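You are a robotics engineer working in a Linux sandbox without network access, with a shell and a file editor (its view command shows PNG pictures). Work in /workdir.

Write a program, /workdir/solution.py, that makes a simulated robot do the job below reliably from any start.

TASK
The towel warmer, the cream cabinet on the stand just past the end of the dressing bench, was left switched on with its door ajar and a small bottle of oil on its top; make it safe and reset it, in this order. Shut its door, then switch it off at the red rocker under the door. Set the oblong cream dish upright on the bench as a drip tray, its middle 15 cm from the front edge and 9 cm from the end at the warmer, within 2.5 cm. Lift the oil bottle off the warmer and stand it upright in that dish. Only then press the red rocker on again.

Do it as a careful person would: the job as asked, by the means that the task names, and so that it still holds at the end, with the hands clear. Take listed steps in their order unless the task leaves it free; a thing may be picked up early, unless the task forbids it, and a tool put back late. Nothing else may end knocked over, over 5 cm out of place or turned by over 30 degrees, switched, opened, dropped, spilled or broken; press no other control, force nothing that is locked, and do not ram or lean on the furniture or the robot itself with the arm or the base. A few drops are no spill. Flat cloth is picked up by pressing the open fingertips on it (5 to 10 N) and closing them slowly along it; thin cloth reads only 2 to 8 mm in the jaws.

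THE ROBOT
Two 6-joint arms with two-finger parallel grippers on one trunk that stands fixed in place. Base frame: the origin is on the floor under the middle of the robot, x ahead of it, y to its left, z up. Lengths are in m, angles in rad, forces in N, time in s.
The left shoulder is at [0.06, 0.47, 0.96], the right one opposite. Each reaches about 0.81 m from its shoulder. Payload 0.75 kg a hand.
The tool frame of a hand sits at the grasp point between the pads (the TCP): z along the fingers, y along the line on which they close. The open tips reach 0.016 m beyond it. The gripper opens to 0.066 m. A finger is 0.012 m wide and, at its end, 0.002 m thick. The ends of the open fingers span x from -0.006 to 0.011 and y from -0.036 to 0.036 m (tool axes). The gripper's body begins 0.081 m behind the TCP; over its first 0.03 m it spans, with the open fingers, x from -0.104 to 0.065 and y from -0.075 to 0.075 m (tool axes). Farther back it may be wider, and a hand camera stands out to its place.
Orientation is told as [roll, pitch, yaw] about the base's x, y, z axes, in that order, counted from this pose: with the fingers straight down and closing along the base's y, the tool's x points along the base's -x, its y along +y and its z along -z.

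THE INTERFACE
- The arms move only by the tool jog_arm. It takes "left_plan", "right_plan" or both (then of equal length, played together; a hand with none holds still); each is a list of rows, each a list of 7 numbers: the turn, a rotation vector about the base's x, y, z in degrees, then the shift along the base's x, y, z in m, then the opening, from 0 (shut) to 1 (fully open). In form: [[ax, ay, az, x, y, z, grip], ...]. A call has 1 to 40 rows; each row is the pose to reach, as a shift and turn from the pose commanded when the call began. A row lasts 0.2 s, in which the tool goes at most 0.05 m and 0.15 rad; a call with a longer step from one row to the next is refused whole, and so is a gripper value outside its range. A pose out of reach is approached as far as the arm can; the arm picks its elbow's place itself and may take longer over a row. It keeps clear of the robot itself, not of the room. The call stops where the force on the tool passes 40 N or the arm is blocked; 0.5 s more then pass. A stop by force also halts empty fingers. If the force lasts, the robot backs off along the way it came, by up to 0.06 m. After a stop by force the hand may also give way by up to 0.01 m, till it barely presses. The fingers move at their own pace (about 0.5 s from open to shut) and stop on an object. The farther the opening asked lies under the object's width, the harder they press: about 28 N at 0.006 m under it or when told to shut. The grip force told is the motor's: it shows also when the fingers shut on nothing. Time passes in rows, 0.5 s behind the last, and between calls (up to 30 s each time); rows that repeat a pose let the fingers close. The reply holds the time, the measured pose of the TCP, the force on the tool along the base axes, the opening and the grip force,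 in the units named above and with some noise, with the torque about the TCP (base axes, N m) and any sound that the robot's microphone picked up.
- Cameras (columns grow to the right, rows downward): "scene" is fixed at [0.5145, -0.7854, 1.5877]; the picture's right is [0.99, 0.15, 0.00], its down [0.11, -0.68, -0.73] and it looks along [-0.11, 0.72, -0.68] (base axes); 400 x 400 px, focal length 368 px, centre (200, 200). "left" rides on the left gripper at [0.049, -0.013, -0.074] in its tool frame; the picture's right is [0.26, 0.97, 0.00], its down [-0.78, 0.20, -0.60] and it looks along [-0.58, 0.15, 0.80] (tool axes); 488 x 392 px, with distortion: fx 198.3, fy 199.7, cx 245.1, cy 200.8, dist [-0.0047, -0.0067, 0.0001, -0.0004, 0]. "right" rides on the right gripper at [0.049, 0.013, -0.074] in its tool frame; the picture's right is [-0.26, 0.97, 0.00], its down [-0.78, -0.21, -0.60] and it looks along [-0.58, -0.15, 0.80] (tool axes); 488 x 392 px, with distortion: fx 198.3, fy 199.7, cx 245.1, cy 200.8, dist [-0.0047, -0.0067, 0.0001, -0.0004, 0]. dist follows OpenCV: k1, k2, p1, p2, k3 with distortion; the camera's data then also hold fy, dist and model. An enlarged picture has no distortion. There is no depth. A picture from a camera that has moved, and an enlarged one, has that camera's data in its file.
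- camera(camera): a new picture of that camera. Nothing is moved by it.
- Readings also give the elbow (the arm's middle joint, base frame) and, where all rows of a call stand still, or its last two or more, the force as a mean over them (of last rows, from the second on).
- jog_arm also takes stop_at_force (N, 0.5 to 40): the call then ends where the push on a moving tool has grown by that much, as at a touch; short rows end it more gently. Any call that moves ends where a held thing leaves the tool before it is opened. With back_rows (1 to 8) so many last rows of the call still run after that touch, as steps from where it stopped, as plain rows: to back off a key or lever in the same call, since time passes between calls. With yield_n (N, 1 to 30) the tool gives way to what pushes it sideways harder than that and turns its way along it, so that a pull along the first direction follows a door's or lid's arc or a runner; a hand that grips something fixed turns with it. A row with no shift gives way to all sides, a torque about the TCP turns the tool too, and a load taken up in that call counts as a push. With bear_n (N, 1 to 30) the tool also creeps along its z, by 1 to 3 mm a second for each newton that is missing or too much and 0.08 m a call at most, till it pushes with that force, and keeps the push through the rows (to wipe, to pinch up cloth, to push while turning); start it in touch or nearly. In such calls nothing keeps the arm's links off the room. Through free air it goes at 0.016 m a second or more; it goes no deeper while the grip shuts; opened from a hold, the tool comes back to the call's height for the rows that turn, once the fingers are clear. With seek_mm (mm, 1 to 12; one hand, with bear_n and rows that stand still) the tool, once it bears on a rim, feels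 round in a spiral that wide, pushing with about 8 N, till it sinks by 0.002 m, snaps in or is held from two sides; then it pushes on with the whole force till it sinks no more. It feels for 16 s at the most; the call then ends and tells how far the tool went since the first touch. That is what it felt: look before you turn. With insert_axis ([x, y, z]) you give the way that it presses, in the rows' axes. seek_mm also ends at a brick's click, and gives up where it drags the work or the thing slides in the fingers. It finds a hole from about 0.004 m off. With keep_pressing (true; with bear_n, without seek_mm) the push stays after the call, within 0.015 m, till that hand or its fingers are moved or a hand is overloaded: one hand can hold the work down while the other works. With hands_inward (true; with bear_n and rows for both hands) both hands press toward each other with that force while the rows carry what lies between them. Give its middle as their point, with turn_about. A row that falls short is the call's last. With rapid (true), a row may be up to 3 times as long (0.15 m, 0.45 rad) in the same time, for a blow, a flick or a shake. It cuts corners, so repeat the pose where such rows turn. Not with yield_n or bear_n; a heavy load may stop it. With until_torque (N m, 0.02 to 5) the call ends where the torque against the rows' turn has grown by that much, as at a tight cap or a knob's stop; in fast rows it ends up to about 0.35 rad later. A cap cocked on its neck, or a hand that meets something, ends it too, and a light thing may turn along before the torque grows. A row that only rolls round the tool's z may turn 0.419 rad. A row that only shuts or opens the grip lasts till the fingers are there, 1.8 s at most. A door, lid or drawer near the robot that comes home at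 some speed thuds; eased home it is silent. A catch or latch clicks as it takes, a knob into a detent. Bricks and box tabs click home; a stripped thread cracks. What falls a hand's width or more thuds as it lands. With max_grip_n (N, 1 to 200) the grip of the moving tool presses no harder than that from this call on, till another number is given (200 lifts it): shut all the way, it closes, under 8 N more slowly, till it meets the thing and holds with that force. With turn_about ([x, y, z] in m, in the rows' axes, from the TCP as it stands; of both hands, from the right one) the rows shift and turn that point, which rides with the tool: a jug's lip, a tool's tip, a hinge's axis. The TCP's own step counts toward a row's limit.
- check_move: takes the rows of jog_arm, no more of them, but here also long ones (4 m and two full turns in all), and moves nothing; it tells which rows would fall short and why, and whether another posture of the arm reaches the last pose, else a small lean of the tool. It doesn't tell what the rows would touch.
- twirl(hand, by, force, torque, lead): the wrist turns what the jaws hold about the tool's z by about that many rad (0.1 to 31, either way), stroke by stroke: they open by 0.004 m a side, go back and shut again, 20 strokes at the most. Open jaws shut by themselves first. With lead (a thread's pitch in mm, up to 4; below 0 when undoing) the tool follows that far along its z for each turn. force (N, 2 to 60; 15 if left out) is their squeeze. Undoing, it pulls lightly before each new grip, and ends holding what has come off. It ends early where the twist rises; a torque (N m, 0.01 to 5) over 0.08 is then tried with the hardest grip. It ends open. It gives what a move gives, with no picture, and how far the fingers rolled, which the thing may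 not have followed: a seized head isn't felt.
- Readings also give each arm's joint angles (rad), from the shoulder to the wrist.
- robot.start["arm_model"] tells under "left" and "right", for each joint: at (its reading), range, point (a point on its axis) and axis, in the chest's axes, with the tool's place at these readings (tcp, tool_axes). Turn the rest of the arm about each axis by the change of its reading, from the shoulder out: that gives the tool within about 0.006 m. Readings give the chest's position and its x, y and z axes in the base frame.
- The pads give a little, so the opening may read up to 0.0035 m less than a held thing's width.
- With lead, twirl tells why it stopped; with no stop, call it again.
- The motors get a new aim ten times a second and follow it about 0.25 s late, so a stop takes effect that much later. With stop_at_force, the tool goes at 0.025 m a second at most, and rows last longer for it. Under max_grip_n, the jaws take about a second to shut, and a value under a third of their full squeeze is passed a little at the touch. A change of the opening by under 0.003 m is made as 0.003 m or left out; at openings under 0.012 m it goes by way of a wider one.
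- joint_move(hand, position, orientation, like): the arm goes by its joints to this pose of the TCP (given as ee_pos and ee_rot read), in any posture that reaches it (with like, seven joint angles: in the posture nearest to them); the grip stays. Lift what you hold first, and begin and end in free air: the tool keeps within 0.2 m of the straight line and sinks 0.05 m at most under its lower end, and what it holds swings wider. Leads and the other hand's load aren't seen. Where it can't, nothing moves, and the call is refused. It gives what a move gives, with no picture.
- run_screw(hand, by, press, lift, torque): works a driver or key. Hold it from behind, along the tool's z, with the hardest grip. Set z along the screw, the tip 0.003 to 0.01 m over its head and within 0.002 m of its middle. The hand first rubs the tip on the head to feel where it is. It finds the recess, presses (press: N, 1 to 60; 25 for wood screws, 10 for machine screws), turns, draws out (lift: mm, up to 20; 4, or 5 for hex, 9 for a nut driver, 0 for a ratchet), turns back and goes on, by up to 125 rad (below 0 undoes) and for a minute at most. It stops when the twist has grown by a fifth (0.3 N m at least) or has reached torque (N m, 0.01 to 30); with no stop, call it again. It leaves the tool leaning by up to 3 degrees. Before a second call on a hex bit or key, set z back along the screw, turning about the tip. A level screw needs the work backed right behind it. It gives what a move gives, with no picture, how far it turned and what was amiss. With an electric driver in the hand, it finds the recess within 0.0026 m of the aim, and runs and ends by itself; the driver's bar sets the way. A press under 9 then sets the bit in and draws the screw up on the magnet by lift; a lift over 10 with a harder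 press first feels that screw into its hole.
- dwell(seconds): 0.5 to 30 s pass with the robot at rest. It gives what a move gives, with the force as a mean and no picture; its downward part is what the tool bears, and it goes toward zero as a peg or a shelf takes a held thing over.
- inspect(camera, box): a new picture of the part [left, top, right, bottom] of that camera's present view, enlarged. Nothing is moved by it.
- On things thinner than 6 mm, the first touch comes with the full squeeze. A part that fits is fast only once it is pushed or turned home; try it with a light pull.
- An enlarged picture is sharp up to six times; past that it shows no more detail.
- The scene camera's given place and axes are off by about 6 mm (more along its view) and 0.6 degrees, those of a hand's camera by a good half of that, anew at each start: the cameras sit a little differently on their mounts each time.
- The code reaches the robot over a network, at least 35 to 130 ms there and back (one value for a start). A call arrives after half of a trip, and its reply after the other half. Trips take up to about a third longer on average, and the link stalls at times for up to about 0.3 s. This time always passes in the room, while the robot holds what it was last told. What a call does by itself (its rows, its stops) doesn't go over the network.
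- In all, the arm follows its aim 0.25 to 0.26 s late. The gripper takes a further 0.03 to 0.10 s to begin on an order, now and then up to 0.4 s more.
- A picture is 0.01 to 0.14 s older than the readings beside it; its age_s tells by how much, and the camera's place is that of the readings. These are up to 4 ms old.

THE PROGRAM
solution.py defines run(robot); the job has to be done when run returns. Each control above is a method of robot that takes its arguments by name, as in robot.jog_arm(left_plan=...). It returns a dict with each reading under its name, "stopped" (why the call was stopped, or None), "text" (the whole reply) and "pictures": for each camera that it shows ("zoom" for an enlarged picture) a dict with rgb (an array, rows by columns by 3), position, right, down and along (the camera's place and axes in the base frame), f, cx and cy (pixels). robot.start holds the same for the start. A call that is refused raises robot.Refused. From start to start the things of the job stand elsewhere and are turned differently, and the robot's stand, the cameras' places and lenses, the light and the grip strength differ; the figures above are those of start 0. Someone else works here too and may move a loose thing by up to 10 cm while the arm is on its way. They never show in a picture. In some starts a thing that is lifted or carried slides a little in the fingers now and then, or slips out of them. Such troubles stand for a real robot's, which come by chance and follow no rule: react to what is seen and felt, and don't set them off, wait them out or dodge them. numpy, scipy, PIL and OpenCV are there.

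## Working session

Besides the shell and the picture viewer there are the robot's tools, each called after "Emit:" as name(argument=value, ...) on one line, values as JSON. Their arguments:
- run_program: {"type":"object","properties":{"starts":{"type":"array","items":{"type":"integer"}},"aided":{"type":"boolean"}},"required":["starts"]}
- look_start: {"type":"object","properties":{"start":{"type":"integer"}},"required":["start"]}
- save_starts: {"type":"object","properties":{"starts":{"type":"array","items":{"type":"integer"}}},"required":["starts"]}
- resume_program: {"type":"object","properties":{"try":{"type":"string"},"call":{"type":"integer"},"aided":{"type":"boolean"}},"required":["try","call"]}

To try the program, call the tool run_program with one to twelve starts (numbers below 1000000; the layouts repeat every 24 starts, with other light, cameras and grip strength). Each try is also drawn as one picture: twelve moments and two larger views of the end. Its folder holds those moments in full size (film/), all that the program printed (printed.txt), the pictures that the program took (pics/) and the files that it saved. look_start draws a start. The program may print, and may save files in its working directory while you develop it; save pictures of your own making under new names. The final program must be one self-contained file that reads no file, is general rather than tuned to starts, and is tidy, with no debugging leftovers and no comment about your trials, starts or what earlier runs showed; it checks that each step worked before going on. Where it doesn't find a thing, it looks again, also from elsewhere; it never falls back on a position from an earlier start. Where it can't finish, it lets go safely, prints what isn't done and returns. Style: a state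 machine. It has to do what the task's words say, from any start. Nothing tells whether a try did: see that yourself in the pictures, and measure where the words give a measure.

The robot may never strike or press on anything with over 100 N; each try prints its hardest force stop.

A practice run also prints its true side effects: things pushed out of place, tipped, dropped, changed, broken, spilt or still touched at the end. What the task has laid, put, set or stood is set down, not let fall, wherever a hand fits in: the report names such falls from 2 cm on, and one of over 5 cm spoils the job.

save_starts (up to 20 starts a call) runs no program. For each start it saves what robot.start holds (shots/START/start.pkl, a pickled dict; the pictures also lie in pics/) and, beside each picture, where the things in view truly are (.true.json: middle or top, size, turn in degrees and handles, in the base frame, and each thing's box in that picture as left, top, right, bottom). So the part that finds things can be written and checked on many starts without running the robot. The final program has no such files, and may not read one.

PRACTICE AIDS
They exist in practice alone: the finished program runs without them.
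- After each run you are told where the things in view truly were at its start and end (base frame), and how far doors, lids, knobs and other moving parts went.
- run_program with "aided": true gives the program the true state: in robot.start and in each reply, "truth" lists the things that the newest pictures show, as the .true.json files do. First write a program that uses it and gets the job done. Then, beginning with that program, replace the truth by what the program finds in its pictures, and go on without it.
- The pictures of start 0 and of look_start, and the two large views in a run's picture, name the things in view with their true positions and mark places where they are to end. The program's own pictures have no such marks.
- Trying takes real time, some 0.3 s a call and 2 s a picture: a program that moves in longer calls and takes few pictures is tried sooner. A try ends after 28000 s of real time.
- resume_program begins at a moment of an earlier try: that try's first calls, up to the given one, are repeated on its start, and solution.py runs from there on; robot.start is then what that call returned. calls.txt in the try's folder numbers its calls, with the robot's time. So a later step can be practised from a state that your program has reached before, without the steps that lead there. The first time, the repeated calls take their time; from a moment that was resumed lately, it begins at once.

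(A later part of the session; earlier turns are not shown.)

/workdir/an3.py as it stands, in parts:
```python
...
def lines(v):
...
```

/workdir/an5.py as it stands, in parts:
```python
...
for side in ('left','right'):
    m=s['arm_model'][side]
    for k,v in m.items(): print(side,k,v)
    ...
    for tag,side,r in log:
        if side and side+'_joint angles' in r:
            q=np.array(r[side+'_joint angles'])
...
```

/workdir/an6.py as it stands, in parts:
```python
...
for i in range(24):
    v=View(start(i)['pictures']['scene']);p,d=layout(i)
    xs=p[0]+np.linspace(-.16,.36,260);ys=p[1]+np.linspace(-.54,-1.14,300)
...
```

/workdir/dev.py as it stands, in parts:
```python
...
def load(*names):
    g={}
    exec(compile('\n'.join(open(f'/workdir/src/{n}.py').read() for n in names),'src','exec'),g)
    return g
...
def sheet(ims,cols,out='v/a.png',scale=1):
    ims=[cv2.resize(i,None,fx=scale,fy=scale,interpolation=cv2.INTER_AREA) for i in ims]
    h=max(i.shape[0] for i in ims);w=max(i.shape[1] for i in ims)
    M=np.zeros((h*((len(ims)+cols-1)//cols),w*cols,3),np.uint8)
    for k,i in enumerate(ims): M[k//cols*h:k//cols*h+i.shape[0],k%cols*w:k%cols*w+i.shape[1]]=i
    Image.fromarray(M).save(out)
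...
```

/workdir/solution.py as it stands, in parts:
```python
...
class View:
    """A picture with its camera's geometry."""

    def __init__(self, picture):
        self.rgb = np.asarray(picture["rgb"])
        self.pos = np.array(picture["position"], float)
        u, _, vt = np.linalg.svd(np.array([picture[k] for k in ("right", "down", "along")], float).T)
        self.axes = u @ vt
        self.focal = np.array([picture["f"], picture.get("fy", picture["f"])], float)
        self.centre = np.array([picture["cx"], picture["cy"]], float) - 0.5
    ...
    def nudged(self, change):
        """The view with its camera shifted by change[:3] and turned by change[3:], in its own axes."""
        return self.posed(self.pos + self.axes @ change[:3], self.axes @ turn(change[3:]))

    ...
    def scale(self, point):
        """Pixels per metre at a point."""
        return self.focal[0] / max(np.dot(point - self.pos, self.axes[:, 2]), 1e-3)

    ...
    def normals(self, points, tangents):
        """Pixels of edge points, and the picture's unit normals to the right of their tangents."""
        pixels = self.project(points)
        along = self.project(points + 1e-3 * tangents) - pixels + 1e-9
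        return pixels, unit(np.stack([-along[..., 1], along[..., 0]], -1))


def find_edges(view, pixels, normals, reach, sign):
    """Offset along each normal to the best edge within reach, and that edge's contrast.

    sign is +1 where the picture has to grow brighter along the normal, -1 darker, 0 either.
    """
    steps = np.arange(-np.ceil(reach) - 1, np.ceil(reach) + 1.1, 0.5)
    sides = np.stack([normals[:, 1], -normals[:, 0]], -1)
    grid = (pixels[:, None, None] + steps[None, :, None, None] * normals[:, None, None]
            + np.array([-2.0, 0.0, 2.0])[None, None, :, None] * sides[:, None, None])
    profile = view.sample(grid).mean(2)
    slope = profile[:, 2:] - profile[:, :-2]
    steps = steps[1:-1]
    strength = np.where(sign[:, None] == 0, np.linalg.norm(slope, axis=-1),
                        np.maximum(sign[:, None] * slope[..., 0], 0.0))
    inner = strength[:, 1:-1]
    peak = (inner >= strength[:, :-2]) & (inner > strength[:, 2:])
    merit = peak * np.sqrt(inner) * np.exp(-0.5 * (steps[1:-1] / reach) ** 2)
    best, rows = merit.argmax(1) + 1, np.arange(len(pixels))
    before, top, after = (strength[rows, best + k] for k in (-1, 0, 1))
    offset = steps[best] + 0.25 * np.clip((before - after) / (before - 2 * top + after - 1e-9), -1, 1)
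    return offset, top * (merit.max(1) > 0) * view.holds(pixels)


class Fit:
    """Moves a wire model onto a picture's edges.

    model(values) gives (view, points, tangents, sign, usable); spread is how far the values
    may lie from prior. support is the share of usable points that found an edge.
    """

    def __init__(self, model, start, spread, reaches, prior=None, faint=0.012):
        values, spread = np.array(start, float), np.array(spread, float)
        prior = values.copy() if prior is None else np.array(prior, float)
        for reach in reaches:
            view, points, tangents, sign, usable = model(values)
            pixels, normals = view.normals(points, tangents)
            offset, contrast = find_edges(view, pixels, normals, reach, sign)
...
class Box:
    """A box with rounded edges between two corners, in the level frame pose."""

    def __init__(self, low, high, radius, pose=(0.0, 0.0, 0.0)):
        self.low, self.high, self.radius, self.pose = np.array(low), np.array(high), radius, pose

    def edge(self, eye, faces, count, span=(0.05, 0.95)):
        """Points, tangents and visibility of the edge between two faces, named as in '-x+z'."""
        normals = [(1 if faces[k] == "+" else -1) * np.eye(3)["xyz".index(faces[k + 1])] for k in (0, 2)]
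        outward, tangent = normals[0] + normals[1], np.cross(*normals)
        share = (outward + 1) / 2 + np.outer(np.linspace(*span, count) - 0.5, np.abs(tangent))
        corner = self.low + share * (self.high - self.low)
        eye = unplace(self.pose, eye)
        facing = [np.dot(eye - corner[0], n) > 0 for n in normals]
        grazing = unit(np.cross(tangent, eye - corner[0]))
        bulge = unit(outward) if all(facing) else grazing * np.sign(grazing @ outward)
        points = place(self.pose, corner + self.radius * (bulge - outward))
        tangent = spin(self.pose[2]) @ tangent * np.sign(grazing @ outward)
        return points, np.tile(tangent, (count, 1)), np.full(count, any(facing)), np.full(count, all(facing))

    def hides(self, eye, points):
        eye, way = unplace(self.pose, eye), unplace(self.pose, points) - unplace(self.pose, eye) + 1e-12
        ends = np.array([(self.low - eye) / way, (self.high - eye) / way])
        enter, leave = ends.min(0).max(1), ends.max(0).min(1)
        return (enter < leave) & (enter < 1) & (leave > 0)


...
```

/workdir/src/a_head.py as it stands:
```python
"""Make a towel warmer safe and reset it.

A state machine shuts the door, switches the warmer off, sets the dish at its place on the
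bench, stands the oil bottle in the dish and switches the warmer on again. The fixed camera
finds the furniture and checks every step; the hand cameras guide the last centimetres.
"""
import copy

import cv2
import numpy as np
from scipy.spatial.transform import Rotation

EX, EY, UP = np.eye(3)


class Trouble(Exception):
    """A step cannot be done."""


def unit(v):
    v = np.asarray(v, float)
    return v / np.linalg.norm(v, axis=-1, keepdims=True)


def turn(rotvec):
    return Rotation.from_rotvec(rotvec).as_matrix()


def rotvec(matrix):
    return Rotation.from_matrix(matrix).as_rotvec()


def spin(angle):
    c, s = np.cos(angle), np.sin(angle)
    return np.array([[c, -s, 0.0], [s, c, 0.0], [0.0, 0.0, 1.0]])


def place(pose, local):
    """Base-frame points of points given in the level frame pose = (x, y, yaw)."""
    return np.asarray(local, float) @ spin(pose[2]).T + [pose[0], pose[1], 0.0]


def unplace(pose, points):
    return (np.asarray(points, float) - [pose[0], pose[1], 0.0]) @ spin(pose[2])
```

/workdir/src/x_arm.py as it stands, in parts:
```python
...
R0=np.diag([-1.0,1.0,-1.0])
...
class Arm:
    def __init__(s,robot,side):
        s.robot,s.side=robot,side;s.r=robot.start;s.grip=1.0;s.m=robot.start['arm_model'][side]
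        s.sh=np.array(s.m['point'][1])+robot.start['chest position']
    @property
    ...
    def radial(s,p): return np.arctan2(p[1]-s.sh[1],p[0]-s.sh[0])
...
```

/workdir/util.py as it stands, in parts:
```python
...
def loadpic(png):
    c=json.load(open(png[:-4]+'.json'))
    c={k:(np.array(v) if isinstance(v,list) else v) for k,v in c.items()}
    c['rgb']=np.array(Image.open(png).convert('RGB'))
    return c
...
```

View /workdir/v/a.png

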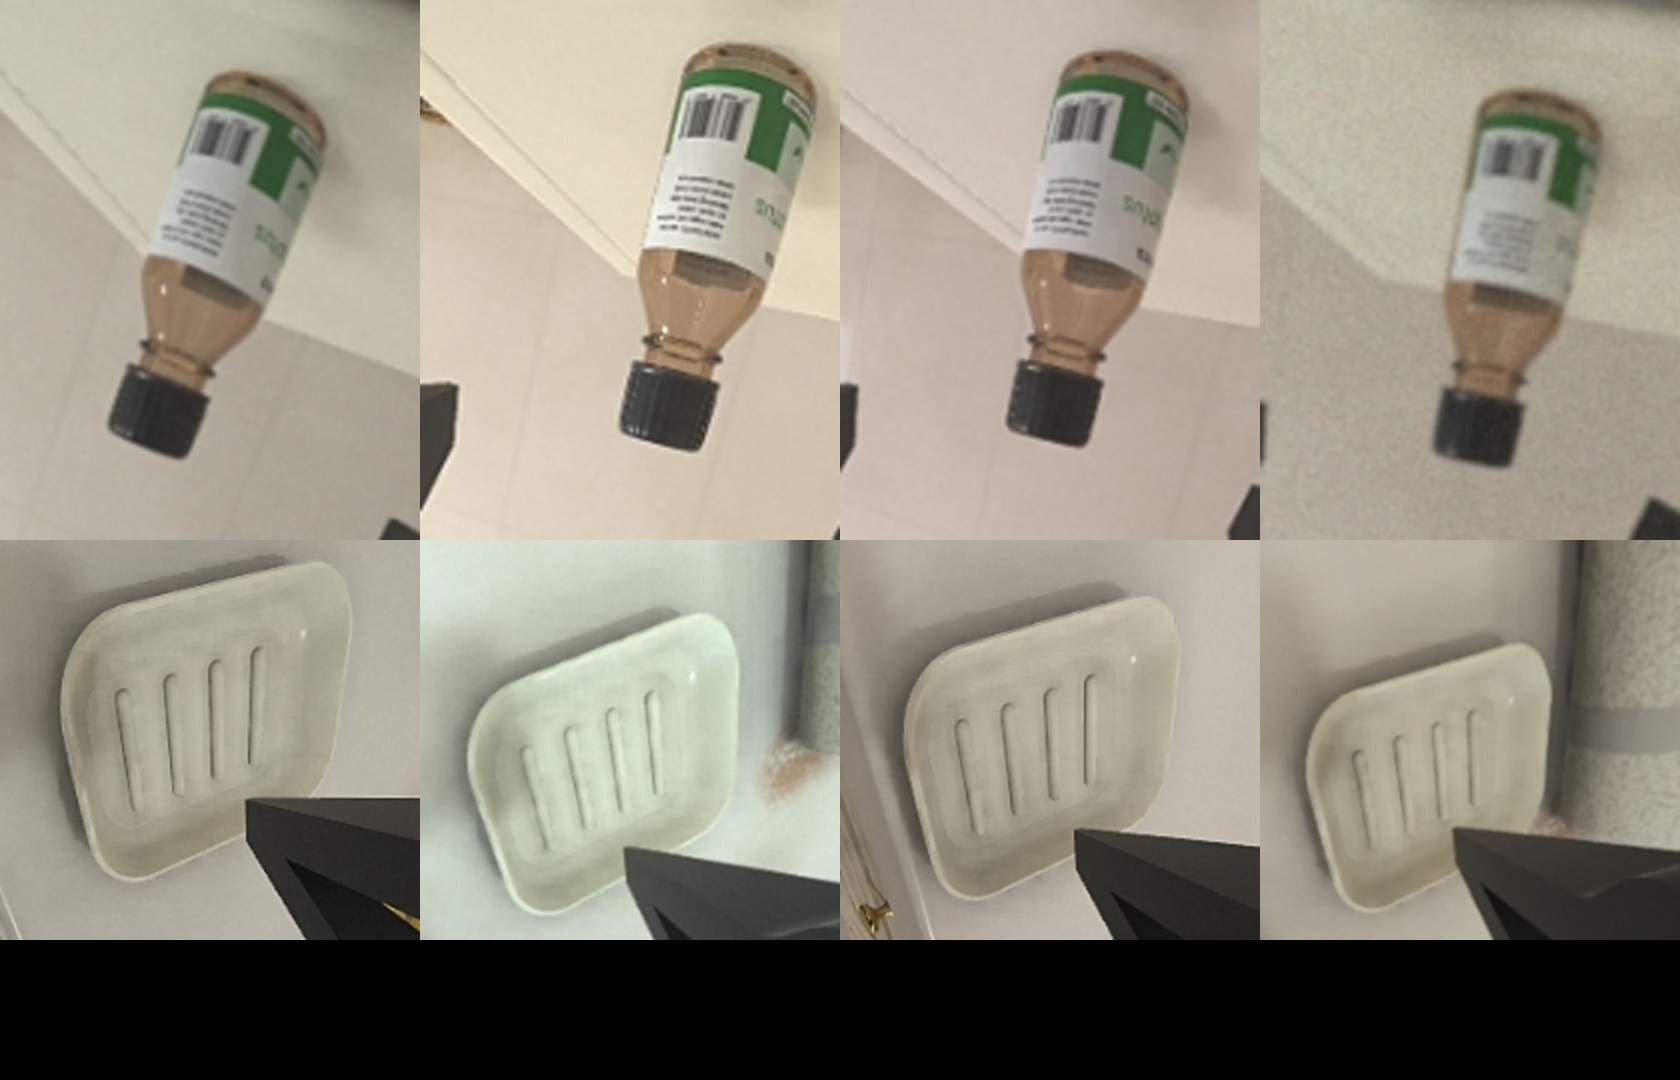

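```bash
cd /workdir; cp src/b_vision.py src/old_vision.py; cat > src/b_vision.py <<'E'
# ------------------------------------------------------------------ pictures and edge fitting

# How a picture's tones (brightness, greenness, yellowness) change from inside an outline to outside.
ANY, DARK, CREAM = np.zeros(3), np.array([1.0, 0.0, 0.0]), np.array([0.0, -0.6, -0.8])


class View:
    """A picture with its camera's geometry."""

    def __init__(self, picture):
        self.rgb = np.asarray(picture["rgb"])
        self.pos = np.array(picture["position"], float)
        u, _, vt = np.linalg.svd(np.array([picture[k] for k in ("right", "down", "along")], float).T)
        self.axes = u @ vt
        self.focal = np.array([picture["f"], picture.get("fy", picture["f"])], float)
        self.centre = np.array([picture["cx"], picture["cy"]], float) - 0.5
        self.radial = np.array(picture.get("dist", (0.0, 0.0)), float)[:2]
        r, g, b = cv2.split(cv2.GaussianBlur(np.log(self.rgb.astype(np.float32) + 25.0), (0, 0), 0.8))
        tints = cv2.GaussianBlur(cv2.merge([g - r, (r + g) / 2 - b]), (0, 0), 1.0)
        self.tones = np.dstack([(r + 2 * g + b) / 4, 1.5 * tints])
        self.masked = np.zeros(self.rgb.shape[:2], np.uint8)

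    def posed(self, pos, axes):
        other = copy.copy(self)
        other.pos, other.axes = np.asarray(pos, float), axes
        return other

    def nudged(self, change):
        """The view with its camera shifted by change[:3] and turned by change[3:], in its own axes."""
        return self.posed(self.pos + self.axes @ change[:3], self.axes @ turn(change[3:]))

    def _bend(self, xy):
        r2 = np.minimum((xy ** 2).sum(-1, keepdims=True), 4.0)
        return 1 + r2 * (self.radial[0] + r2 * self.radial[1])

    def project(self, points):
        local = (np.asarray(points, float) - self.pos) @ self.axes
        xy = local[..., :2] / np.maximum(local[..., 2:], 1e-3)
        return xy * self._bend(xy) * self.focal + self.centre

    def rays(self, pixels):
        bent = (np.asarray(pixels, float) - self.centre) / self.focal
        xy = bent / self._bend(bent / self._bend(bent))
        return unit(np.concatenate([xy, np.ones_like(xy[..., :1])], -1) @ self.axes.T)

    def on_plane(self, pixels, point, normal):
        rays = self.rays(pixels)
        return self.pos + rays * (np.dot(point - self.pos, normal) / (rays @ normal))[..., None]

    def scale(self, point):
        """Pixels per metre at a point."""
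        return self.focal[0] / max(np.dot(point - self.pos, self.axes[:, 2]), 0.02)

    def sample(self, pixels, image):
        flat = np.ascontiguousarray(pixels.reshape(len(pixels), -1, 2), np.float32)
        out = cv2.remap(image, flat, None, cv2.INTER_LINEAR, borderMode=cv2.BORDER_REPLICATE)
        return out.reshape(pixels.shape[:-1] + image.shape[2:])

    def shows(self, pixels):
        height, width = self.rgb.shape[:2]
        inside = ((pixels >= 3) & (pixels <= [width - 4, height - 4])).all(-1)
        return inside & (self.sample(pixels, self.masked) == 0)

    def normals(self, points, tangents):
        """Pixels of edge points, and the picture's unit normals to the right of their tangents."""
        pixels = self.project(points)
        along = self.project(points + 1e-3 * tangents) - pixels + 1e-9
        return pixels, unit(np.stack([-along[..., 1], along[..., 0]], -1))


class Wire:
    """Points on a thing's edges as one view sees them, in named parts; outside is right of the tangents."""

    def __init__(self, view):
        self.view = view
        self.points, self.tangents, self.tones = np.empty((3, 0, 3))
        self.usable, self.parts = np.empty(0, bool), np.empty(0, str)

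    def add(self, part, points, tangents, tone=ANY, usable=True):
        count = len(points)
        self.points = np.concatenate([self.points, points])
        self.tangents = np.concatenate([self.tangents, np.broadcast_to(tangents, (count, 3))])
        self.tones = np.concatenate([self.tones, np.broadcast_to(tone, (count, 3))])
        self.usable = np.concatenate([self.usable, np.broadcast_to(usable, count)])
        self.parts = np.concatenate([self.parts, np.full(count, part)])
        return self


def contrast(change, tones):
    """How strongly changes of tone agree with the expected ones."""
    return np.where(tones.any(-1), np.maximum((change * tones).sum(-1), 0.0), np.linalg.norm(change, axis=-1))


def find_edges(view, pixels, normals, tones, reach):
    """Offset along each normal to the best edge within reach, and that edge's contrast."""
    steps = np.arange(-np.ceil(reach) - 1, np.ceil(reach) + 1.1, 0.5)
    sides = np.stack([normals[:, 1], -normals[:, 0]], -1)
    grid = (pixels[:, None, None] + steps[None, :, None, None] * normals[:, None, None]
            + np.array([-2.0, 0.0, 2.0])[None, None, :, None] * sides[:, None, None])
    profile = view.sample(grid, view.tones).mean(2)
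    strength, steps = contrast(profile[:, 2:] - profile[:, :-2], tones[:, None]), steps[1:-1]
    inner = strength[:, 1:-1]
    peak = (inner >= strength[:, :-2]) & (inner > strength[:, 2:])
    merit = peak * np.sqrt(inner) * np.exp(-0.5 * (steps[1:-1] / reach) ** 2)
    best, rows = merit.argmax(1) + 1, np.arange(len(pixels))
    before, top, after = (strength[rows, best + k] for k in (-1, 0, 1))
    offset = steps[best] + 0.25 * np.clip((before - after) / (before - 2 * top + after - 1e-9), -1, 1)
    return offset, top * (merit.max(1) > 0)


class Fit:
    """Moves a wire model onto a picture's edges.

    model(values) gives a Wire; spread is how far the values may lie from prior, reaches are the
    shrinking search distances in pixels, and faint is the least contrast that counts as an edge.
    """

    def __init__(self, model, start, spread, reaches, faint, prior=None):
        values, spread = np.array(start, float), np.array(spread, float)
        prior = values.copy() if prior is None else np.array(prior, float)
        for reach in reaches:
            wire = model(values)
            pixels, normals = wire.view.normals(wire.points, wire.tangents)
            offset, strength = find_edges(wire.view, pixels, normals, wire.tones, reach)
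            self.seen = wire.usable & wire.view.shows(pixels)
            trust = self.seen * np.clip(strength / faint - 0.5, 0.0, 1.0)
            moved = [model(values + nudge) for nudge in np.diag(spread * 1e-3)]
            slopes = 1e3 * np.array([((w.view.project(w.points) - pixels) * normals).sum(1) for w in moved]).T
            step, miss = np.zeros(len(values)), offset
            for width in np.maximum(np.array([1.0, 0.5, 0.3, 0.2, 0.2]) * reach, 0.6):
                weighted = slopes.T * (0.25 * trust / (1 + (miss / width) ** 2) ** 2)
                step = np.linalg.solve(weighted @ slopes + np.eye(len(values)),
                                       weighted @ offset + (prior - values) / spread)
                miss = offset - slopes @ step
            values = values + step * spread
        self.values, self.wire = values, wire
        self.hits = (trust > 0.5) & (np.abs(miss) < 1.5)

    def support(self, *parts):
        """The share of the parts' points in view that found an edge; little in view counts against it."""
        chosen = np.isin(self.wire.parts, parts) if parts else np.ones(len(self.hits), bool)
        return self.hits[chosen].sum() / max(self.seen[chosen].sum(), 0.5 * self.wire.usable[chosen].sum(), 1)


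def search(model, middle, span, step, angles, full, keep=4):
    """The poses (x, y, angle) on a grid at which model(pose) lies best on edges, none close to another.

    An edge counts fully from the contrast full on.
    """
    wire = model((*middle, angles[0]))
    view = wire.view
    gap = np.clip(0.7 * step * view.scale(wire.points.mean(0)), 1.5, 8.0)
    tones = cv2.GaussianBlur(view.tones, (0, 0), 0.5 * gap)
    block = step * (np.mgrid[:8, :8].reshape(2, -1).T - 3.5)
    shifts = np.pad(block, ((0, 0), (0, 1)))[:, None]
    counts = np.ceil(2 * np.broadcast_to(span, 2) / (8 * step)).astype(int)
    poses, scores = [], []
    for cell, angle in itertools.product(np.ndindex(*counts), angles):
        centre = middle + 8 * step * (cell - (counts - 1) / 2)
        wire = model((*centre, angle))
        if not wire.usable.any():
            continue
        pixels, normals = view.normals(wire.points[wire.usable] + shifts, wire.tangents[wire.usable])
        across, along = (view.sample(pixels + gap * way, tones) - view.sample(pixels - gap * way, tones)
                         for way in (normals, normals[..., ::-1] * [1, -1]))
        expected = wire.tones[wire.usable]
        edge = contrast(across, expected) - contrast(along, expected) - contrast(-along, expected) * expected.any(-1)
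        shown = view.shows(pixels)
        scores.append((np.clip(edge / full, -0.5, 1.0) * shown).sum(1) / (shown.sum(1) + 0.3 * shown.shape[1]))
        poses.append(np.pad(centre + block, ((0, 0), (0, 1)), constant_values=angle))
    poses, scores, best = np.concatenate(poses), np.concatenate(scores), []
    for _ in range(keep):
        best.append(poses[scores.argmax()])
        scores[np.linalg.norm(poses[:, :2] - best[-1][:2], axis=1) < 2.5 * step] = -np.inf
    return best


class Box:
    """A box with rounded edges between two corners, in the level frame pose."""

    def __init__(self, low, high, radius, pose=(0.0, 0.0, 0.0)):
        self.low, self.high, self.radius, self.pose = np.array(low), np.array(high), radius, pose

    def hides(self, eye, points):
        eye = unplace(self.pose, eye)
        way = unplace(self.pose, points) - eye + 1e-12
        ends = np.array([(self.low - eye) / way, (self.high - eye) / way])
        enter, leave = ends.min(0).max(1), ends.max(0).min(1)
        return (enter < leave) & (enter < 1) & (leave > 0)

    def draw(self, wire, part, edges, count, blockers=(), tone=ANY):
        """Adds edges, each named by its two faces as in '-x+z'; with a tone only outlines are usable."""
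        eye = unplace(self.pose, wire.view.pos)
        for faces in edges.split():
            first, second = ((1 if faces[k] == "+" else -1) * np.eye(3)["xyz".index(faces[k + 1])] for k in (0, 2))
            outward, tangent = first + second, cross(first, second)
            share = (outward + 1) / 2 + np.outer(np.linspace(-0.45, 0.45, count), np.abs(tangent))
            corner = self.low + share * (self.high - self.low)
            facing = [np.dot(eye - corner[0], normal) > 0 for normal in (first, second)]
            grazing = unit(cross(tangent, eye - corner[0]))
            side = np.sign(grazing @ outward)
            bulge = unit(outward) if all(facing) else grazing * side
            points = place(self.pose, corner + self.radius * (bulge - outward))
            usable = np.full(count, any(facing) and not (all(facing) and tone.any()))
            for other in blockers:
                usable &= ~other.hides(wire.view.pos, points)
            wire.add(part, points, side * spin(self.pose[2]) @ tangent, tone, usable)
        return wire


E
python - <<'E'
import re
s=open('/workdir/src/a_head.py').read()
s=s.replace("import copy\n","import copy\nimport itertools\n")
s=s.replace('''def turn(rotvec):''','''def cross(a, b):
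    return a[..., [1, 2, 0]] * b[..., [2, 0, 1]] - a[..., [2, 0, 1]] * b[..., [1, 2, 0]]


def turn(rotvec):''')
open('/workdir/src/a_head.py','w').write(s)
import pickle
D,C=pickle.load(open('/workdir/ba.pkl','rb'));print({k:round(float(v),4) for k,v in D.items()})
E
cat > src/d_arm.py <<'E'
# ------------------------------------------------------------------ the arms

TOOL_DOWN = np.diag([-1.0, 1.0, -1.0])


def attitude(yaw, tilt, bank=0.0):
    """Tool axes with the fingers pointing along yaw and tilt below level, banked about that heading."""
    return spin(yaw) @ turn(bank * EX) @ turn((np.pi / 2 + tilt) * EY)


def finger_wire(view):
    """The outline of the two open fingers, in tool axes."""
    wire = Wire(view)
    for side in (-1, 1):
        outer, near, far = np.array([[0.0078, 0.0359, 0.0158], [0.0078, 0.0329, 0.0158], [-0.0016, 0.0329, 0.0158]])
        for begin, end, count in ((outer + [0.0048, 0.0087, -0.022], outer, 12), (near, far, 8),
                                  (far, far + [-0.0105, 0.0028, -0.03], 12)):
            points = (begin + np.linspace(1 / 7, 6 / 7, count)[:, None] * (end - begin)) * [1, side, 1]
            wire.add("finger", points, side * unit(points[-1] - points[0]), DARK)
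    return wire


def finger_mask(view):
    """Where the dark fingers and gripper cover a hand camera's picture."""
    level = view.rgb.max(-1)
    dark = (level < 0.5 * np.percentile(level, 75)).astype(np.uint8)
    _, labels = cv2.connectedComponents(cv2.morphologyEx(dark, cv2.MORPH_OPEN, np.ones((3, 3), np.uint8)))
    rooted = np.isin(labels, np.setdiff1d(labels[-1], [0]))
    return cv2.dilate(rooted.astype(np.uint8), np.ones((9, 9), np.uint8))


def straight_lines(view):
    """The rays to both ends of each long straight edge in a picture, in camera axes, and its weight."""
    grey = view.tones[..., 0]
    grey = np.clip(255 + 400 * (grey - np.percentile(grey, 98)), 0, 255).astype(np.uint8)
    found = cv2.createLineSegmentDetector().detect(grey)[0]
    ends = np.empty((0, 2, 2)) if found is None else found.reshape(-1, 2, 2)
    length = np.linalg.norm(ends[:, 0] - ends[:, 1], axis=1)
    keep = length > 14
    if keep.any():
        keep &= view.shows(ends.mean(1))
    return view.rays(ends[keep]) @ view.axes, np.minimum(length[keep], 80) / 40


class Arm:
    """One arm, moved by true poses of its tool.

    The joints' readings are off by fixed amounts, which are found from the room's level and
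    upright edges in the hand camera. The commands lead the joints by their friction and sag.
    Joints are counted as waist, lean of the upper arm, bend of the elbow, roll, pitch, twist.
    """

    DOUBT = np.array([0.015, 0.008, 0.008, 0.045, 0.015, 0.04])
    SLACK = np.array([[0.003, 0.009, 0.005, 0.006, 0.001, 0.005], [-0.003, -0.011, -0.013, -0.006, -0.009, -0.005]])
    SAG = np.array([[0, -0.031, 0, 0, 0, 0], [0, -0.082, 0, 0, 0, 0]])

    def __init__(self, robot, side):
        self.robot, self.side = robot, side
        model, chest = robot.start["arm_model"][side], np.array(robot.start["chest position"])
        chain = np.array([model["point"][k] for k in (1, 3, 5)] + [model["tcp"]]) + chest
        self.shoulder, self.links = chain[0], np.linalg.norm(np.diff(chain, axis=0), axis=1)
        mirror = np.sign(model["axis"][0][2])
        crank = np.arctan2(*(chain[1] - chain[0])[[0, 2]]) - model["at"][1]
        self.signs, self.zero = np.array([mirror, 1, 1, mirror, 1, mirror]), np.array([0, crank, -crank, 0, 0, 0])
        self.offsets, self.slack, self.falling = np.zeros(6), self.SLACK.copy(), np.zeros(6, int)
        self.opening, self.aim, self.lines, self.room = 1.0, None, [], np.eye(3)
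        self._note(robot.start)
        view = View(robot.start["pictures"][side])
        pos, axes = self.pose
        view = view.posed((view.pos - pos) @ axes, axes.T @ view.axes)
        fit = Fit(lambda change: finger_wire(view.nudged(change)), np.zeros(6), [0.004] * 2 + [0.006] * 4,
                  (30, 20, 12, 8, 4, 3), 0.04)
        self.mount = view.nudged(fit.values) if fit.support() > 0.6 else view
        view.masked = finger_mask(view)
        self.lines.append((self.joints, *straight_lines(view)))

    # ---- kinematics

    def forward(self, joints):
        """TCP and tool axes at these joints; several sets of joints may be stacked."""
        joints = np.asarray(joints, float)[..., None]
        upper = turn(joints[..., 0, :] * UP) @ turn(joints[..., 1, :] * EY)
        fore = upper @ turn(joints[..., 2, :] * EY)
        tool = fore @ turn(joints[..., 3, :] * UP) @ turn(joints[..., 4, :] * EY) @ turn(joints[..., 5, :] * UP)
        return self.shoulder + sum(size * axes[..., 2] for size, axes in zip(self.links, (upper, fore, tool))), tool

    def inverse(self, pos, axes):
        wrist = pos - self.links[2] * axes[:, 2] - self.shoulder
        upper, fore, far = self.links[0], self.links[1], np.linalg.norm(wrist)
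        out = np.hypot(*wrist[:2])
        waist = np.arctan2(wrist[1], wrist[0])
        lean = np.arctan2(out, wrist[2]) - np.arccos(min((far ** 2 + upper ** 2 - fore ** 2) / (2 * far * upper), 1.0))
        slope = np.arctan2(out - upper * np.sin(lean), wrist[2] - upper * np.cos(lean))
        hand = (spin(waist) @ turn(slope * EY)).T @ axes
        roll = np.arctan(hand[1, 2] / hand[0, 2]) if np.hypot(hand[0, 2], hand[1, 2]) > 1e-6 else 0.0
        hand = spin(-roll) @ hand
        return np.array([waist, lean, slope - lean, roll, np.arctan2(hand[0, 2], hand[2, 2]),
                         np.arctan2(hand[1, 0], hand[1, 1])])

    def reaches(self, pos, axes):
        return np.linalg.norm(pos - self.links[2] * axes[:, 2] - self.shoulder) < 0.98 * self.links[:2].sum()

    def bearing(self, pos):
        return np.arctan2(pos[1] - self.shoulder[1], pos[0] - self.shoulder[0])

    def facing(self, pos, tilt):
        """Tool axes that point straight out from the shoulder at pos, tilt below level."""
        return attitude(self.bearing(pos), tilt)

    @property
    def pose(self):
        return self.forward(self.joints + self.offsets)

    # ---- seeing

    def look(self, learn=True):
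        """A picture from the hand camera at its true pose; with learn, it also refines the joints' offsets."""
        view = View(self.robot.camera(camera=self.side)["pictures"][self.side])
        view.masked = finger_mask(view)
        if learn:
            self.lines.append((self.joints, *straight_lines(view)))
            self.calibrate()
        pos, axes = self.pose
        return view.posed(pos + axes @ self.mount.pos, axes @ self.mount.axes)

    def _slants(self, offsets):
        """By what angle each line seen so far misses each of the room's three directions."""
        slants = []
        for joints, rays, _ in self.lines:
            axes = self.room.T @ self.forward(joints + offsets)[1] @ self.mount.axes
            normal, middle = (unit(v) @ np.swapaxes(axes, -1, -2) for v in (cross(rays[:, 0], rays[:, 1]), rays.sum(1)))
            slants.append(normal / np.sqrt(1.02 - middle ** 2))
        return np.concatenate(slants, -2)

    def calibrate(self):
        weights = np.concatenate([weight for _, _, weight in self.lines])
        trials = np.vstack([self.offsets, np.random.default_rng(0).normal(size=(1500, 6)) * 1.3 * self.DOUBT])
        agreement = np.exp(-0.5 * (np.abs(self._slants(trials)).min(-1) / 0.02) ** 2) @ weights
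        offsets = trials[(agreement - 0.2 * ((trials / self.DOUBT) ** 2).sum(1)).argmax()]
        for width in (0.03, 0.02, 0.015, 0.01, 0.01):
            slants = self._slants(offsets + np.vstack([np.zeros(6), 1e-3 * np.diag(self.DOUBT)]))
            slants = slants[:, np.arange(len(weights)), np.abs(slants[0]).argmin(1)]
            slopes = 1e3 * (slants[1:] - slants[0])
            weighted = slopes * weights / (1 + (slants[0] / width) ** 2) ** 2 / 0.02 ** 2
            step = np.linalg.solve(weighted @ slopes.T + np.eye(6), weighted @ slants[0] + offsets / self.DOUBT)
            offsets = offsets - step * self.DOUBT
        self.offsets = offsets

    # ---- moving

    def _note(self, reply):
        self.joints = np.delete(reply[self.side + "_joint angles"], 2) * self.signs + self.zero
        self.width = reply[self.side + "_width"]
        self.stopped, self.clicked = reply["stopped"], "click" in reply["text"]
        self.meant = self.joints.copy()
        if self.stopped:
            self.aim = None

    def _lead(self, joints):
        """The command that brings the joints' readings from where they were last meant to these."""
        moves = np.abs(joints - self.meant) > 0.0008
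        self.falling = np.where(moves, joints < self.meant, self.falling)
        self.meant = np.where(moves, joints, self.meant)
        out = self.links[0] * np.sin(joints[1]) + self.links[1] * np.sin(joints[1] + joints[2])
        return self.meant + (self.slack + out * self.SAG)[self.falling, np.arange(6)]

    def _finish(self, reply, learn):
        meant = self.meant
        self._note(reply)
        if learn and not self.stopped:
            self.slack[self.falling, np.arange(6)] += np.clip(meant - self.joints, -0.015, 0.015)
            self.slack = np.clip(self.slack, self.SLACK - 0.025, self.SLACK + 0.025)

    def _swing(self, joints):
        self.aim = self._lead(joints)
        pos, axes = self.forward(self.aim)
        like = np.insert((self.aim - self.zero) * self.signs, 2, 0.0)
        angles = Rotation.from_matrix(axes @ TOOL_DOWN).as_euler("xyz")
        return self.robot.joint_move(hand=self.side, position=pos.tolist(), orientation=angles.tolist(),
                                     like=like.tolist())

    def travel(self, pos, axes):
        """Goes by the joints through free air."""
        self._finish(self._swing(self.inverse(pos, axes) - self.offsets), True)
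        if self.stopped:
            raise Trouble(f"the {self.side} arm was stopped on its way: {self.stopped}")

    def _play(self, aims, learn=True, **options):
        """Plays joint commands as rows of jog_arm, split where a step would be too long."""
        pos, axes = self.forward(self.aim)
        rows = []
        for aim in aims:
            (here, there), (was, will) = self.forward([self.aim, aim])
            count = 1 + int(max(np.linalg.norm(there - here) / 0.04, np.linalg.norm(rotvec(will @ was.T)) / 0.12))
            for point, frame in zip(*self.forward(np.linspace(self.aim, aim, count + 1)[1:])):
                rows.append([*np.degrees(rotvec(frame @ axes.T)).tolist(), *(point - pos).tolist(), self.opening])
            self.aim = aim
        self._finish(self.robot.jog_arm(**{self.side + "_plan": rows}, **options), learn)

    def glide(self, pos, axes=None, pace=0.015, learn=True):
        """Goes in a straight line by pace metres a row; without axes the tool keeps its tilt and faces out."""
        if self.aim is None:
            self._finish(self._swing(self.joints), False)
        start, frame = self.pose
        if axes is None:
            axes = self.facing(pos, np.arcsin(-frame[2, 2]))
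        swing = rotvec(axes @ frame.T)
        count = 1 + int(max(np.linalg.norm(pos - start) / pace, np.linalg.norm(swing) / 0.08))
        path = [self.inverse(start + share * (pos - start), turn(share * swing) @ frame) - self.offsets
                for share in np.arange(1, count + 1) / count]
        for first in range(0, count, 30):
            self._play([self._lead(joints) for joints in path[first:first + 30]], learn)
            if self.stopped:
                break

    def settle(self, pos, axes, pace=0.015, within=0.0012):
        """Glides to a pose and makes up for what is left."""
        for _ in range(4):
            self.glide(pos, axes, pace)
            if self.stopped:
                raise Trouble(f"the {self.side} arm was stopped: {self.stopped}")
            now, frame = self.pose
            if np.linalg.norm(now - pos) < within and np.linalg.norm(rotvec(frame @ axes.T)) < 0.015:
                break

    def grip(self, opening, rows=4, **options):
        """Opens or shuts the fingers evenly over some rows, with the tool at rest."""
        if self.aim is None:
            self._finish(self._swing(self.joints), False)
        plan = [[0.0] * 6 + [float(share)] for share in np.linspace(self.opening, opening, rows + 1)[1:]]
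        self.opening = opening
        self._note(self.robot.jog_arm(**{self.side + "_plan": plan + plan[-1:] * 2}, **options))


E
cat > t_cal.py <<'E'
from dev import *
import time
globals().update(load('a_head','b_vision','d_arm'))
np.set_printoptions(formatter={'float':lambda x:'%5.1f'%x})
old=pickle.load(open('an4.pkl','rb'))
class Fake:
    def camera(s,camera): return {'pictures':{camera:s.pic}}
VIEWS={}
for s in (19,20,27,7):
    for side in ('left','right'):
        r=Fake();r.start=start(s);t=time.time();A=Arm(r,side);A.calibrate()
        qs,Rs,fs=old[s,side]
        print(s,side,'first',np.degrees(A.offsets),len(A.lines[0][2]))
        for k,(q,f) in enumerate(zip(qs[1:],fs[1:])):
            r.pic=loadpic(f);A.joints=np.delete(q,2)*A.signs+A.zero;p0,R0=A.pose;v=A.look();p1,R1=A.pose
            VIEWS[s,side,k]=v
            print('     ',np.degrees(A.offsets),len(A.lines[-1][2]),'jump mm',(p1-p0)*1e3,'deg',np.degrees(rotvec(R1@R0.T)), 'fk',(A.forward(A.joints)[0]+A.forward(A.joints)[1]@[.0486,-.0129*(1 if side=='left' else -1),-.074]-r.pic['position'])*1e3)
print(time.time()-t,A.links,A.zero)
pickle.dump({k:v.__dict__ for k,v in VIEWS.items()},open('views.pkl','wb'))
sheet([np.where(v.masked[...,None]>0,[255,0,255],v.rgb).astype(np.uint8) for v in list(VIEWS.values())[::2]],5,scale=.6)
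E
python t_cal.py
```

```text
{'tx0': -0.2373, 'tx1': 0.1783, 'ty': 0.5985, 'tz0': 0.7762, 'tz1': 0.8384, 'bx0': 0.0301, 'bx1': 0.3069, 'by0': -0.4094, 'by1': -0.0001, 'br': 0.004, 'px0': 0.0207, 'px1': 0.3, 'py0': -0.4162, 'pz0': 0.8167, 'dy0': -0.4146, 'dy1': 0.003, 'dx0': 0.0019, 'dx1': 0.0312, 'dz0': 0.8683, 'dz1': 1.1379, 'dr': 0.003, 'cx': -0.113, 'cy': -0.5804, 'cr': 0.002, 'sx': -0.101, 'sz': 0.7928}
19 left first [  0.6  -0.1  -0.1  -4.8  -0.3  -3.9] 101
      [  0.9  -0.1  -0.1  -4.9  -0.3  -3.7] 63 jump mm [  1.4   2.1  -0.1] deg [  0.1  -0.1   0.3] fk [ -0.9  -0.5   0.2]
      [  1.2  -0.0  -0.0  -5.0  -0.2  -3.5] 52 jump mm [  1.0   2.3  -0.7] deg [  0.1   0.1   0.2] fk [ -0.9  -0.2   0.5]
      [  1.3  -0.0  -0.0  -5.1  -0.3  -3.3] 102 jump mm [  1.2   0.9   0.4] deg [  0.0  -0.1   0.1] fk [ -0.6  -0.0  -0.1]
19 right first [  0.4   0.2   0.2  -0.3   0.6  -2.6] 183
      [  0.0   0.1   0.1  -0.2   0.8  -2.8] 167 jump mm [  0.6  -2.3   0.5] deg [ -0.1   0.1  -0.3] fk [ -0.9  -1.1   1.1]
      [  0.0   0.1   0.1  -0.2   0.8  -2.8] 106 jump mm [ -0.1   0.1  -0.1] deg [  0.0   0.0  -0.0] fk [  0.5   0.1   1.6]
      [  0.1   0.1   0.1  -0.1   0.9  -2.7] 91 jump mm [ -0.8   1.1  -0.3] deg [  0.1   0.1   0.0] fk [  0.7  -0.1   2.0]
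      [  0.2   0.1   0.1  -0.2   0.9  -2.7] 83 jump mm [ -0.3   0.2   0.3] deg [ -0.0  -0.0   0.0] fk [  0.3  -0.1   2.6]
20 left first [  0.1  -0.2  -0.2   1.8  -0.7  -0.8] 92
      [ -0.3  -0.2  -0.2   1.7  -0.8  -1.3] 74 jump mm [ -2.0  -3.1   0.5] deg [ -0.4   0.2  -0.1] fk [  0.4   0.2   0.4]
      [ -0.3  -0.2  -0.2   1.7  -0.8  -1.3] 66 jump mm [  0.1   0.3  -0.1] deg [ -0.0   0.0   0.0] fk [  0.1   0.2   0.2]
      [ -0.2  -0.2  -0.2   1.7  -0.8  -1.3] 90 jump mm [  0.2  -0.0   0.6] deg [ -0.1  -0.1   0.0] fk [ -0.3  -0.6  -0.5]
20 right first [ -0.2   0.1   0.1   0.9   0.2   1.2] 161
      [ -0.2   0.1   0.1   0.9   0.2   1.2] 90 jump mm [  0.1  -0.2   0.0] deg [ -0.0  -0.0   0.0] fk [ -0.8  -0.3   0.9]
      [ -0.2   0.1   0.1   1.0   0.2   1.2] 89 jump mm [ -0.0   0.1  -0.1] deg [  0.1   0.0  -0.0] fk [ -0.9   0.6  -0.1]
      [ -0.2   0.1   0.1   1.0   0.3   1.2] 80 jump mm [ -0.1   0.2  -0.2] deg [  0.1   0.1  -0.0] fk [ -0.8   0.2  -0.2]
      [ -0.1   0.1   0.1   0.9   0.3   1.3] 76 jump mm [ -0.6   0.6   0.1] deg [ -0.0  -0.0   0.1] fk [ -0.2  -0.4   0.4]
27 left first [  0.0   0.0   0.0   0.8   0.0  -0.1] 82
      [ -0.0   0.0   0.0   0.9   0.0  -0.2] 91 jump mm [ -0.1  -0.2   0.2] deg [ -0.0  -0.0  -0.0] fk [ -0.2   0.1  -0.2]
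      [ -0.2  -0.0  -0.0   0.8  -0.0  -0.3] 89 jump mm [ -1.0  -1.7   0.4] deg [ -0.2   0.0  -0.2] fk [  0.1   0.1  -0.5]
      [ -0.3  -0.0  -0.0   0.8  -0.1  -0.4] 96 jump mm [ -0.2  -0.4   0.6] deg [ -0.2   0.0   0.0] fk [  0.2   0.2   0.2]
27 right first [  0.3  -0.1  -0.1   0.5  -0.4  -2.1] 148
      [  0.2  -0.0  -0.0   0.8  -0.5  -2.1] 137 jump mm [ -0.6  -0.1  -1.3] deg [  0.1   0.3  -0.1] fk [ -0.3  -0.4   0.6]
      [ -0.0   0.0   0.0   1.0  -0.5  -2.4] 93 jump mm [  0.6  -1.7  -1.0] deg [ -0.2   0.2  -0.1] fk [ -0.5  -0.1   0.0]
      [ -0.4  -0.0  -0.0   0.9  -0.5  -2.8] 85 jump mm [  2.2  -3.0   0.8] deg [ -0.2  -0.3  -0.1] fk [ -0.5  -0.5  -0.5]
      [ -0.6  -0.0  -0.0   0.9  -0.6  -3.0] 93 jump mm [  1.3  -0.8   0.3] deg [  0.0  -0.1  -0.1] fk [ -0.6  -0.7  -0.3]
7 left first [ -0.1  -0.0  -0.0   2.9  -0.1   0.3] 97
      [ -0.6  -0.0  -0.0   2.7  -0.1  -0.4] 58 jump mm [ -1.7  -3.0  -0.3] deg [ -0.5   0.4  -0.1] fk [  0.2  -0.0  -0.1]
      [ -0.5   0.0   0.0   2.9  -0.0  -0.4] 64 jump mm [  0.1   0.5  -0.6] deg [  0.1   0.1   0.1] fk [ -0.0  -0.2  -0.2]
      [ -0.7   0.0   0.0   3.0   0.0  -0.6] 70 jump mm [ -1.7  -1.4  -0.7] deg [  0.1   0.1  -0.3] fk [  0.3   0.1   0.5]
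7 right first [  0.3  -0.3  -0.3  -1.5  -1.1  -2.1] 130
      [  0.4  -0.3  -0.3  -1.8  -1.2  -2.1] 74 jump mm [  0.3   0.3   0.2] deg [ -0.2  -0.2   0.2] fk [ -0.7   0.1   0.3]
      [  0.4  -0.3  -0.3  -1.7  -1.2  -2.1] 86 jump mm [ -0.3   0.5  -0.2] deg [  0.1   0.1  -0.0] fk [ -0.8   0.2   0.3]
      [  0.4  -0.3  -0.3  -1.7  -1.2  -2.1] 77 jump mm [  0.4  -0.3   0.3] deg [ -0.0  -0.1  -0.0] fk [ -0.5  -0.3  -0.3]
      [  0.7  -0.3  -0.3  -1.8  -1.1  -1.9] 70 jump mm [ -2.9   1.9   0.3] deg [  0.0   0.1   0.2] fk [ -0.5   0.1  -0.1]
0.2952263355255127 [  0.3   0.3   0.2] [  0.0   0.2  -0.2   0.0   0.0   0.0]
```

View /workdir/v/a.png

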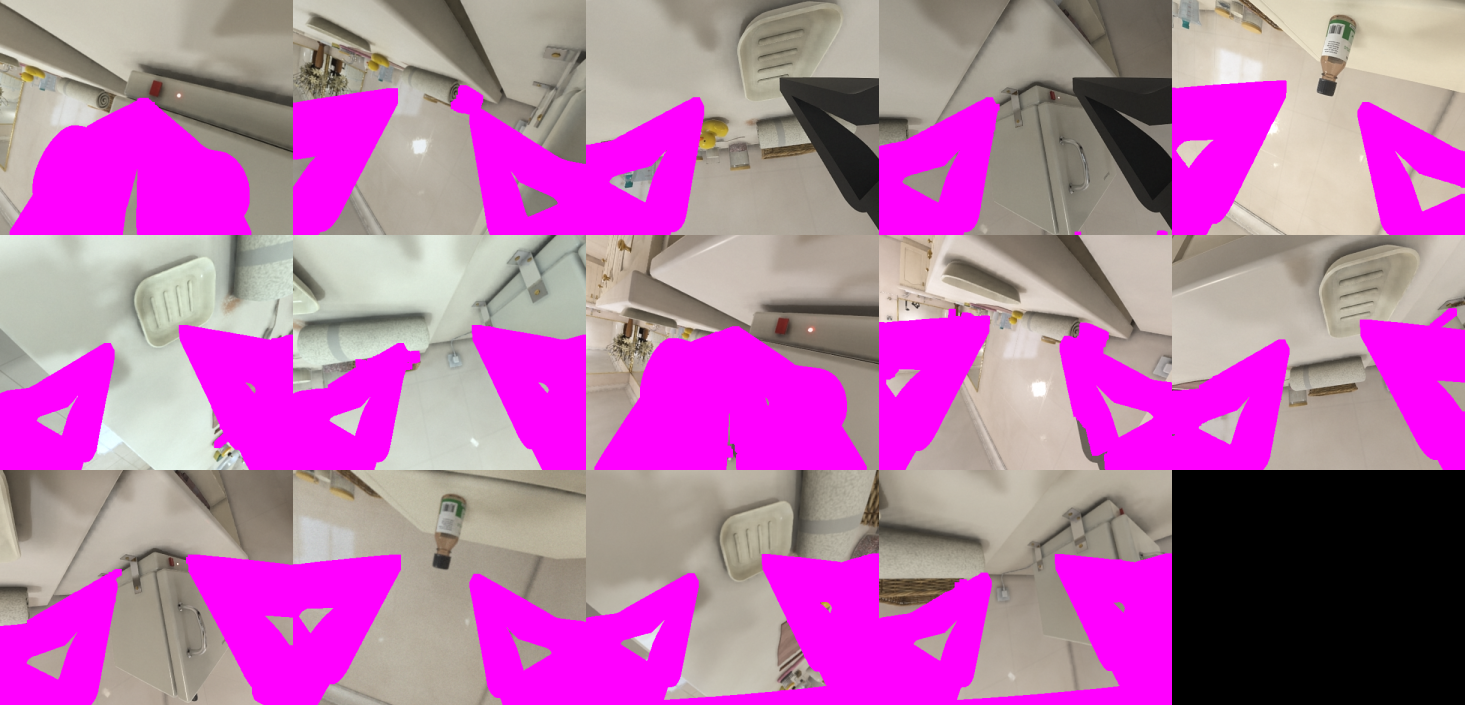

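```bash
cd /workdir; cat > an8.py <<'E'
from dev import *
globals().update(load('a_head','b_vision','d_arm'))
class Fake: pass
for s in (19,20,27,7):
    log=pickle.load(open(f'runs/008_start{s}/log.pkl','rb'))
    for side in ('left','right'):
        r=Fake();r.start=start(s);A=Arm(r,side)
        E=[]
        for tag,sd,x in log:
            if sd==side and side+'_ee_pos' in x:
                A._note(x);E.append(A.pose[0]-x[side+'_ee_pos'])
        E=np.array(E)*1e3
        print(s,side,A.links.round(5),A.zero[1].round(5),E.mean(0).round(1),E.std(0).round(1),abs(E).max(0).round(1), r.start['chest position'])
L=[]
for s in range(40):
    r=Fake();r.start=start(s)
    for side in ('left','right'):
        A=Arm(r,side);L.append([*A.links,A.zero[1],*A.shoulder*[1,1 if side=='left' else -1,1]])
print(np.mean(L,0).round(5),np.std(L,0).round(5))
E
python an8.py
```

```text
19 left [0.3058 0.3    0.1998] 0.19593 [ 0.1 -0.1 -0.1] [0.2 0.2 0.4] [0.4 0.5 0.7] [0.0001, -0.0001, 0.9601]
19 right [0.3059 0.3    0.1998] 0.19585 [ 0.1 -0.   0.1] [0.3 0.2 0.3] [0.5 0.3 0.7] [0.0001, -0.0001, 0.9601]
20 left [0.3059 0.3    0.1997] 0.1961 [-0.  -0.  -0.2] [0.2 0.3 0.4] [0.5 0.7 0.7] [0.0, 0.0, 0.9599]
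20 right [0.3058 0.3    0.1997] 0.19608 [-0.  -0.  -0.2] [0.2 0.2 0.4] [0.4 0.5 0.8] [0.0, 0.0, 0.9599]
27 left [0.3059 0.3    0.1997] 0.19593 [-0.2 -0.1 -0.2] [0.2 0.3 0.4] [0.6 0.6 1.1] [-0.0001, -0.0001, 0.9599]
27 right [0.3059 0.2999 0.1997] 0.19602 [-0.  -0.2 -0.1] [0.2 0.3 0.4] [0.4 0.6 0.7] [-0.0001, -0.0001, 0.9599]
7 left [0.3059 0.2999 0.1997] 0.1961 [-0.1  0.   0. ] [0.2 0.3 0.4] [0.6 0.7 0.9] [-0.0001, 0.0, 0.96]
7 right [0.3059 0.3    0.1997] 0.19608 [-0.1  0.1  0.1] [0.2 0.4 0.4] [0.7 0.6 1. ] [-0.0001, 0.0, 0.96]
[0.3059 0.3    0.1997 0.196  0.06   0.47   0.96  ] [0.     0.     0.0001 0.0001 0.0001 0.0001 0.0001]
```

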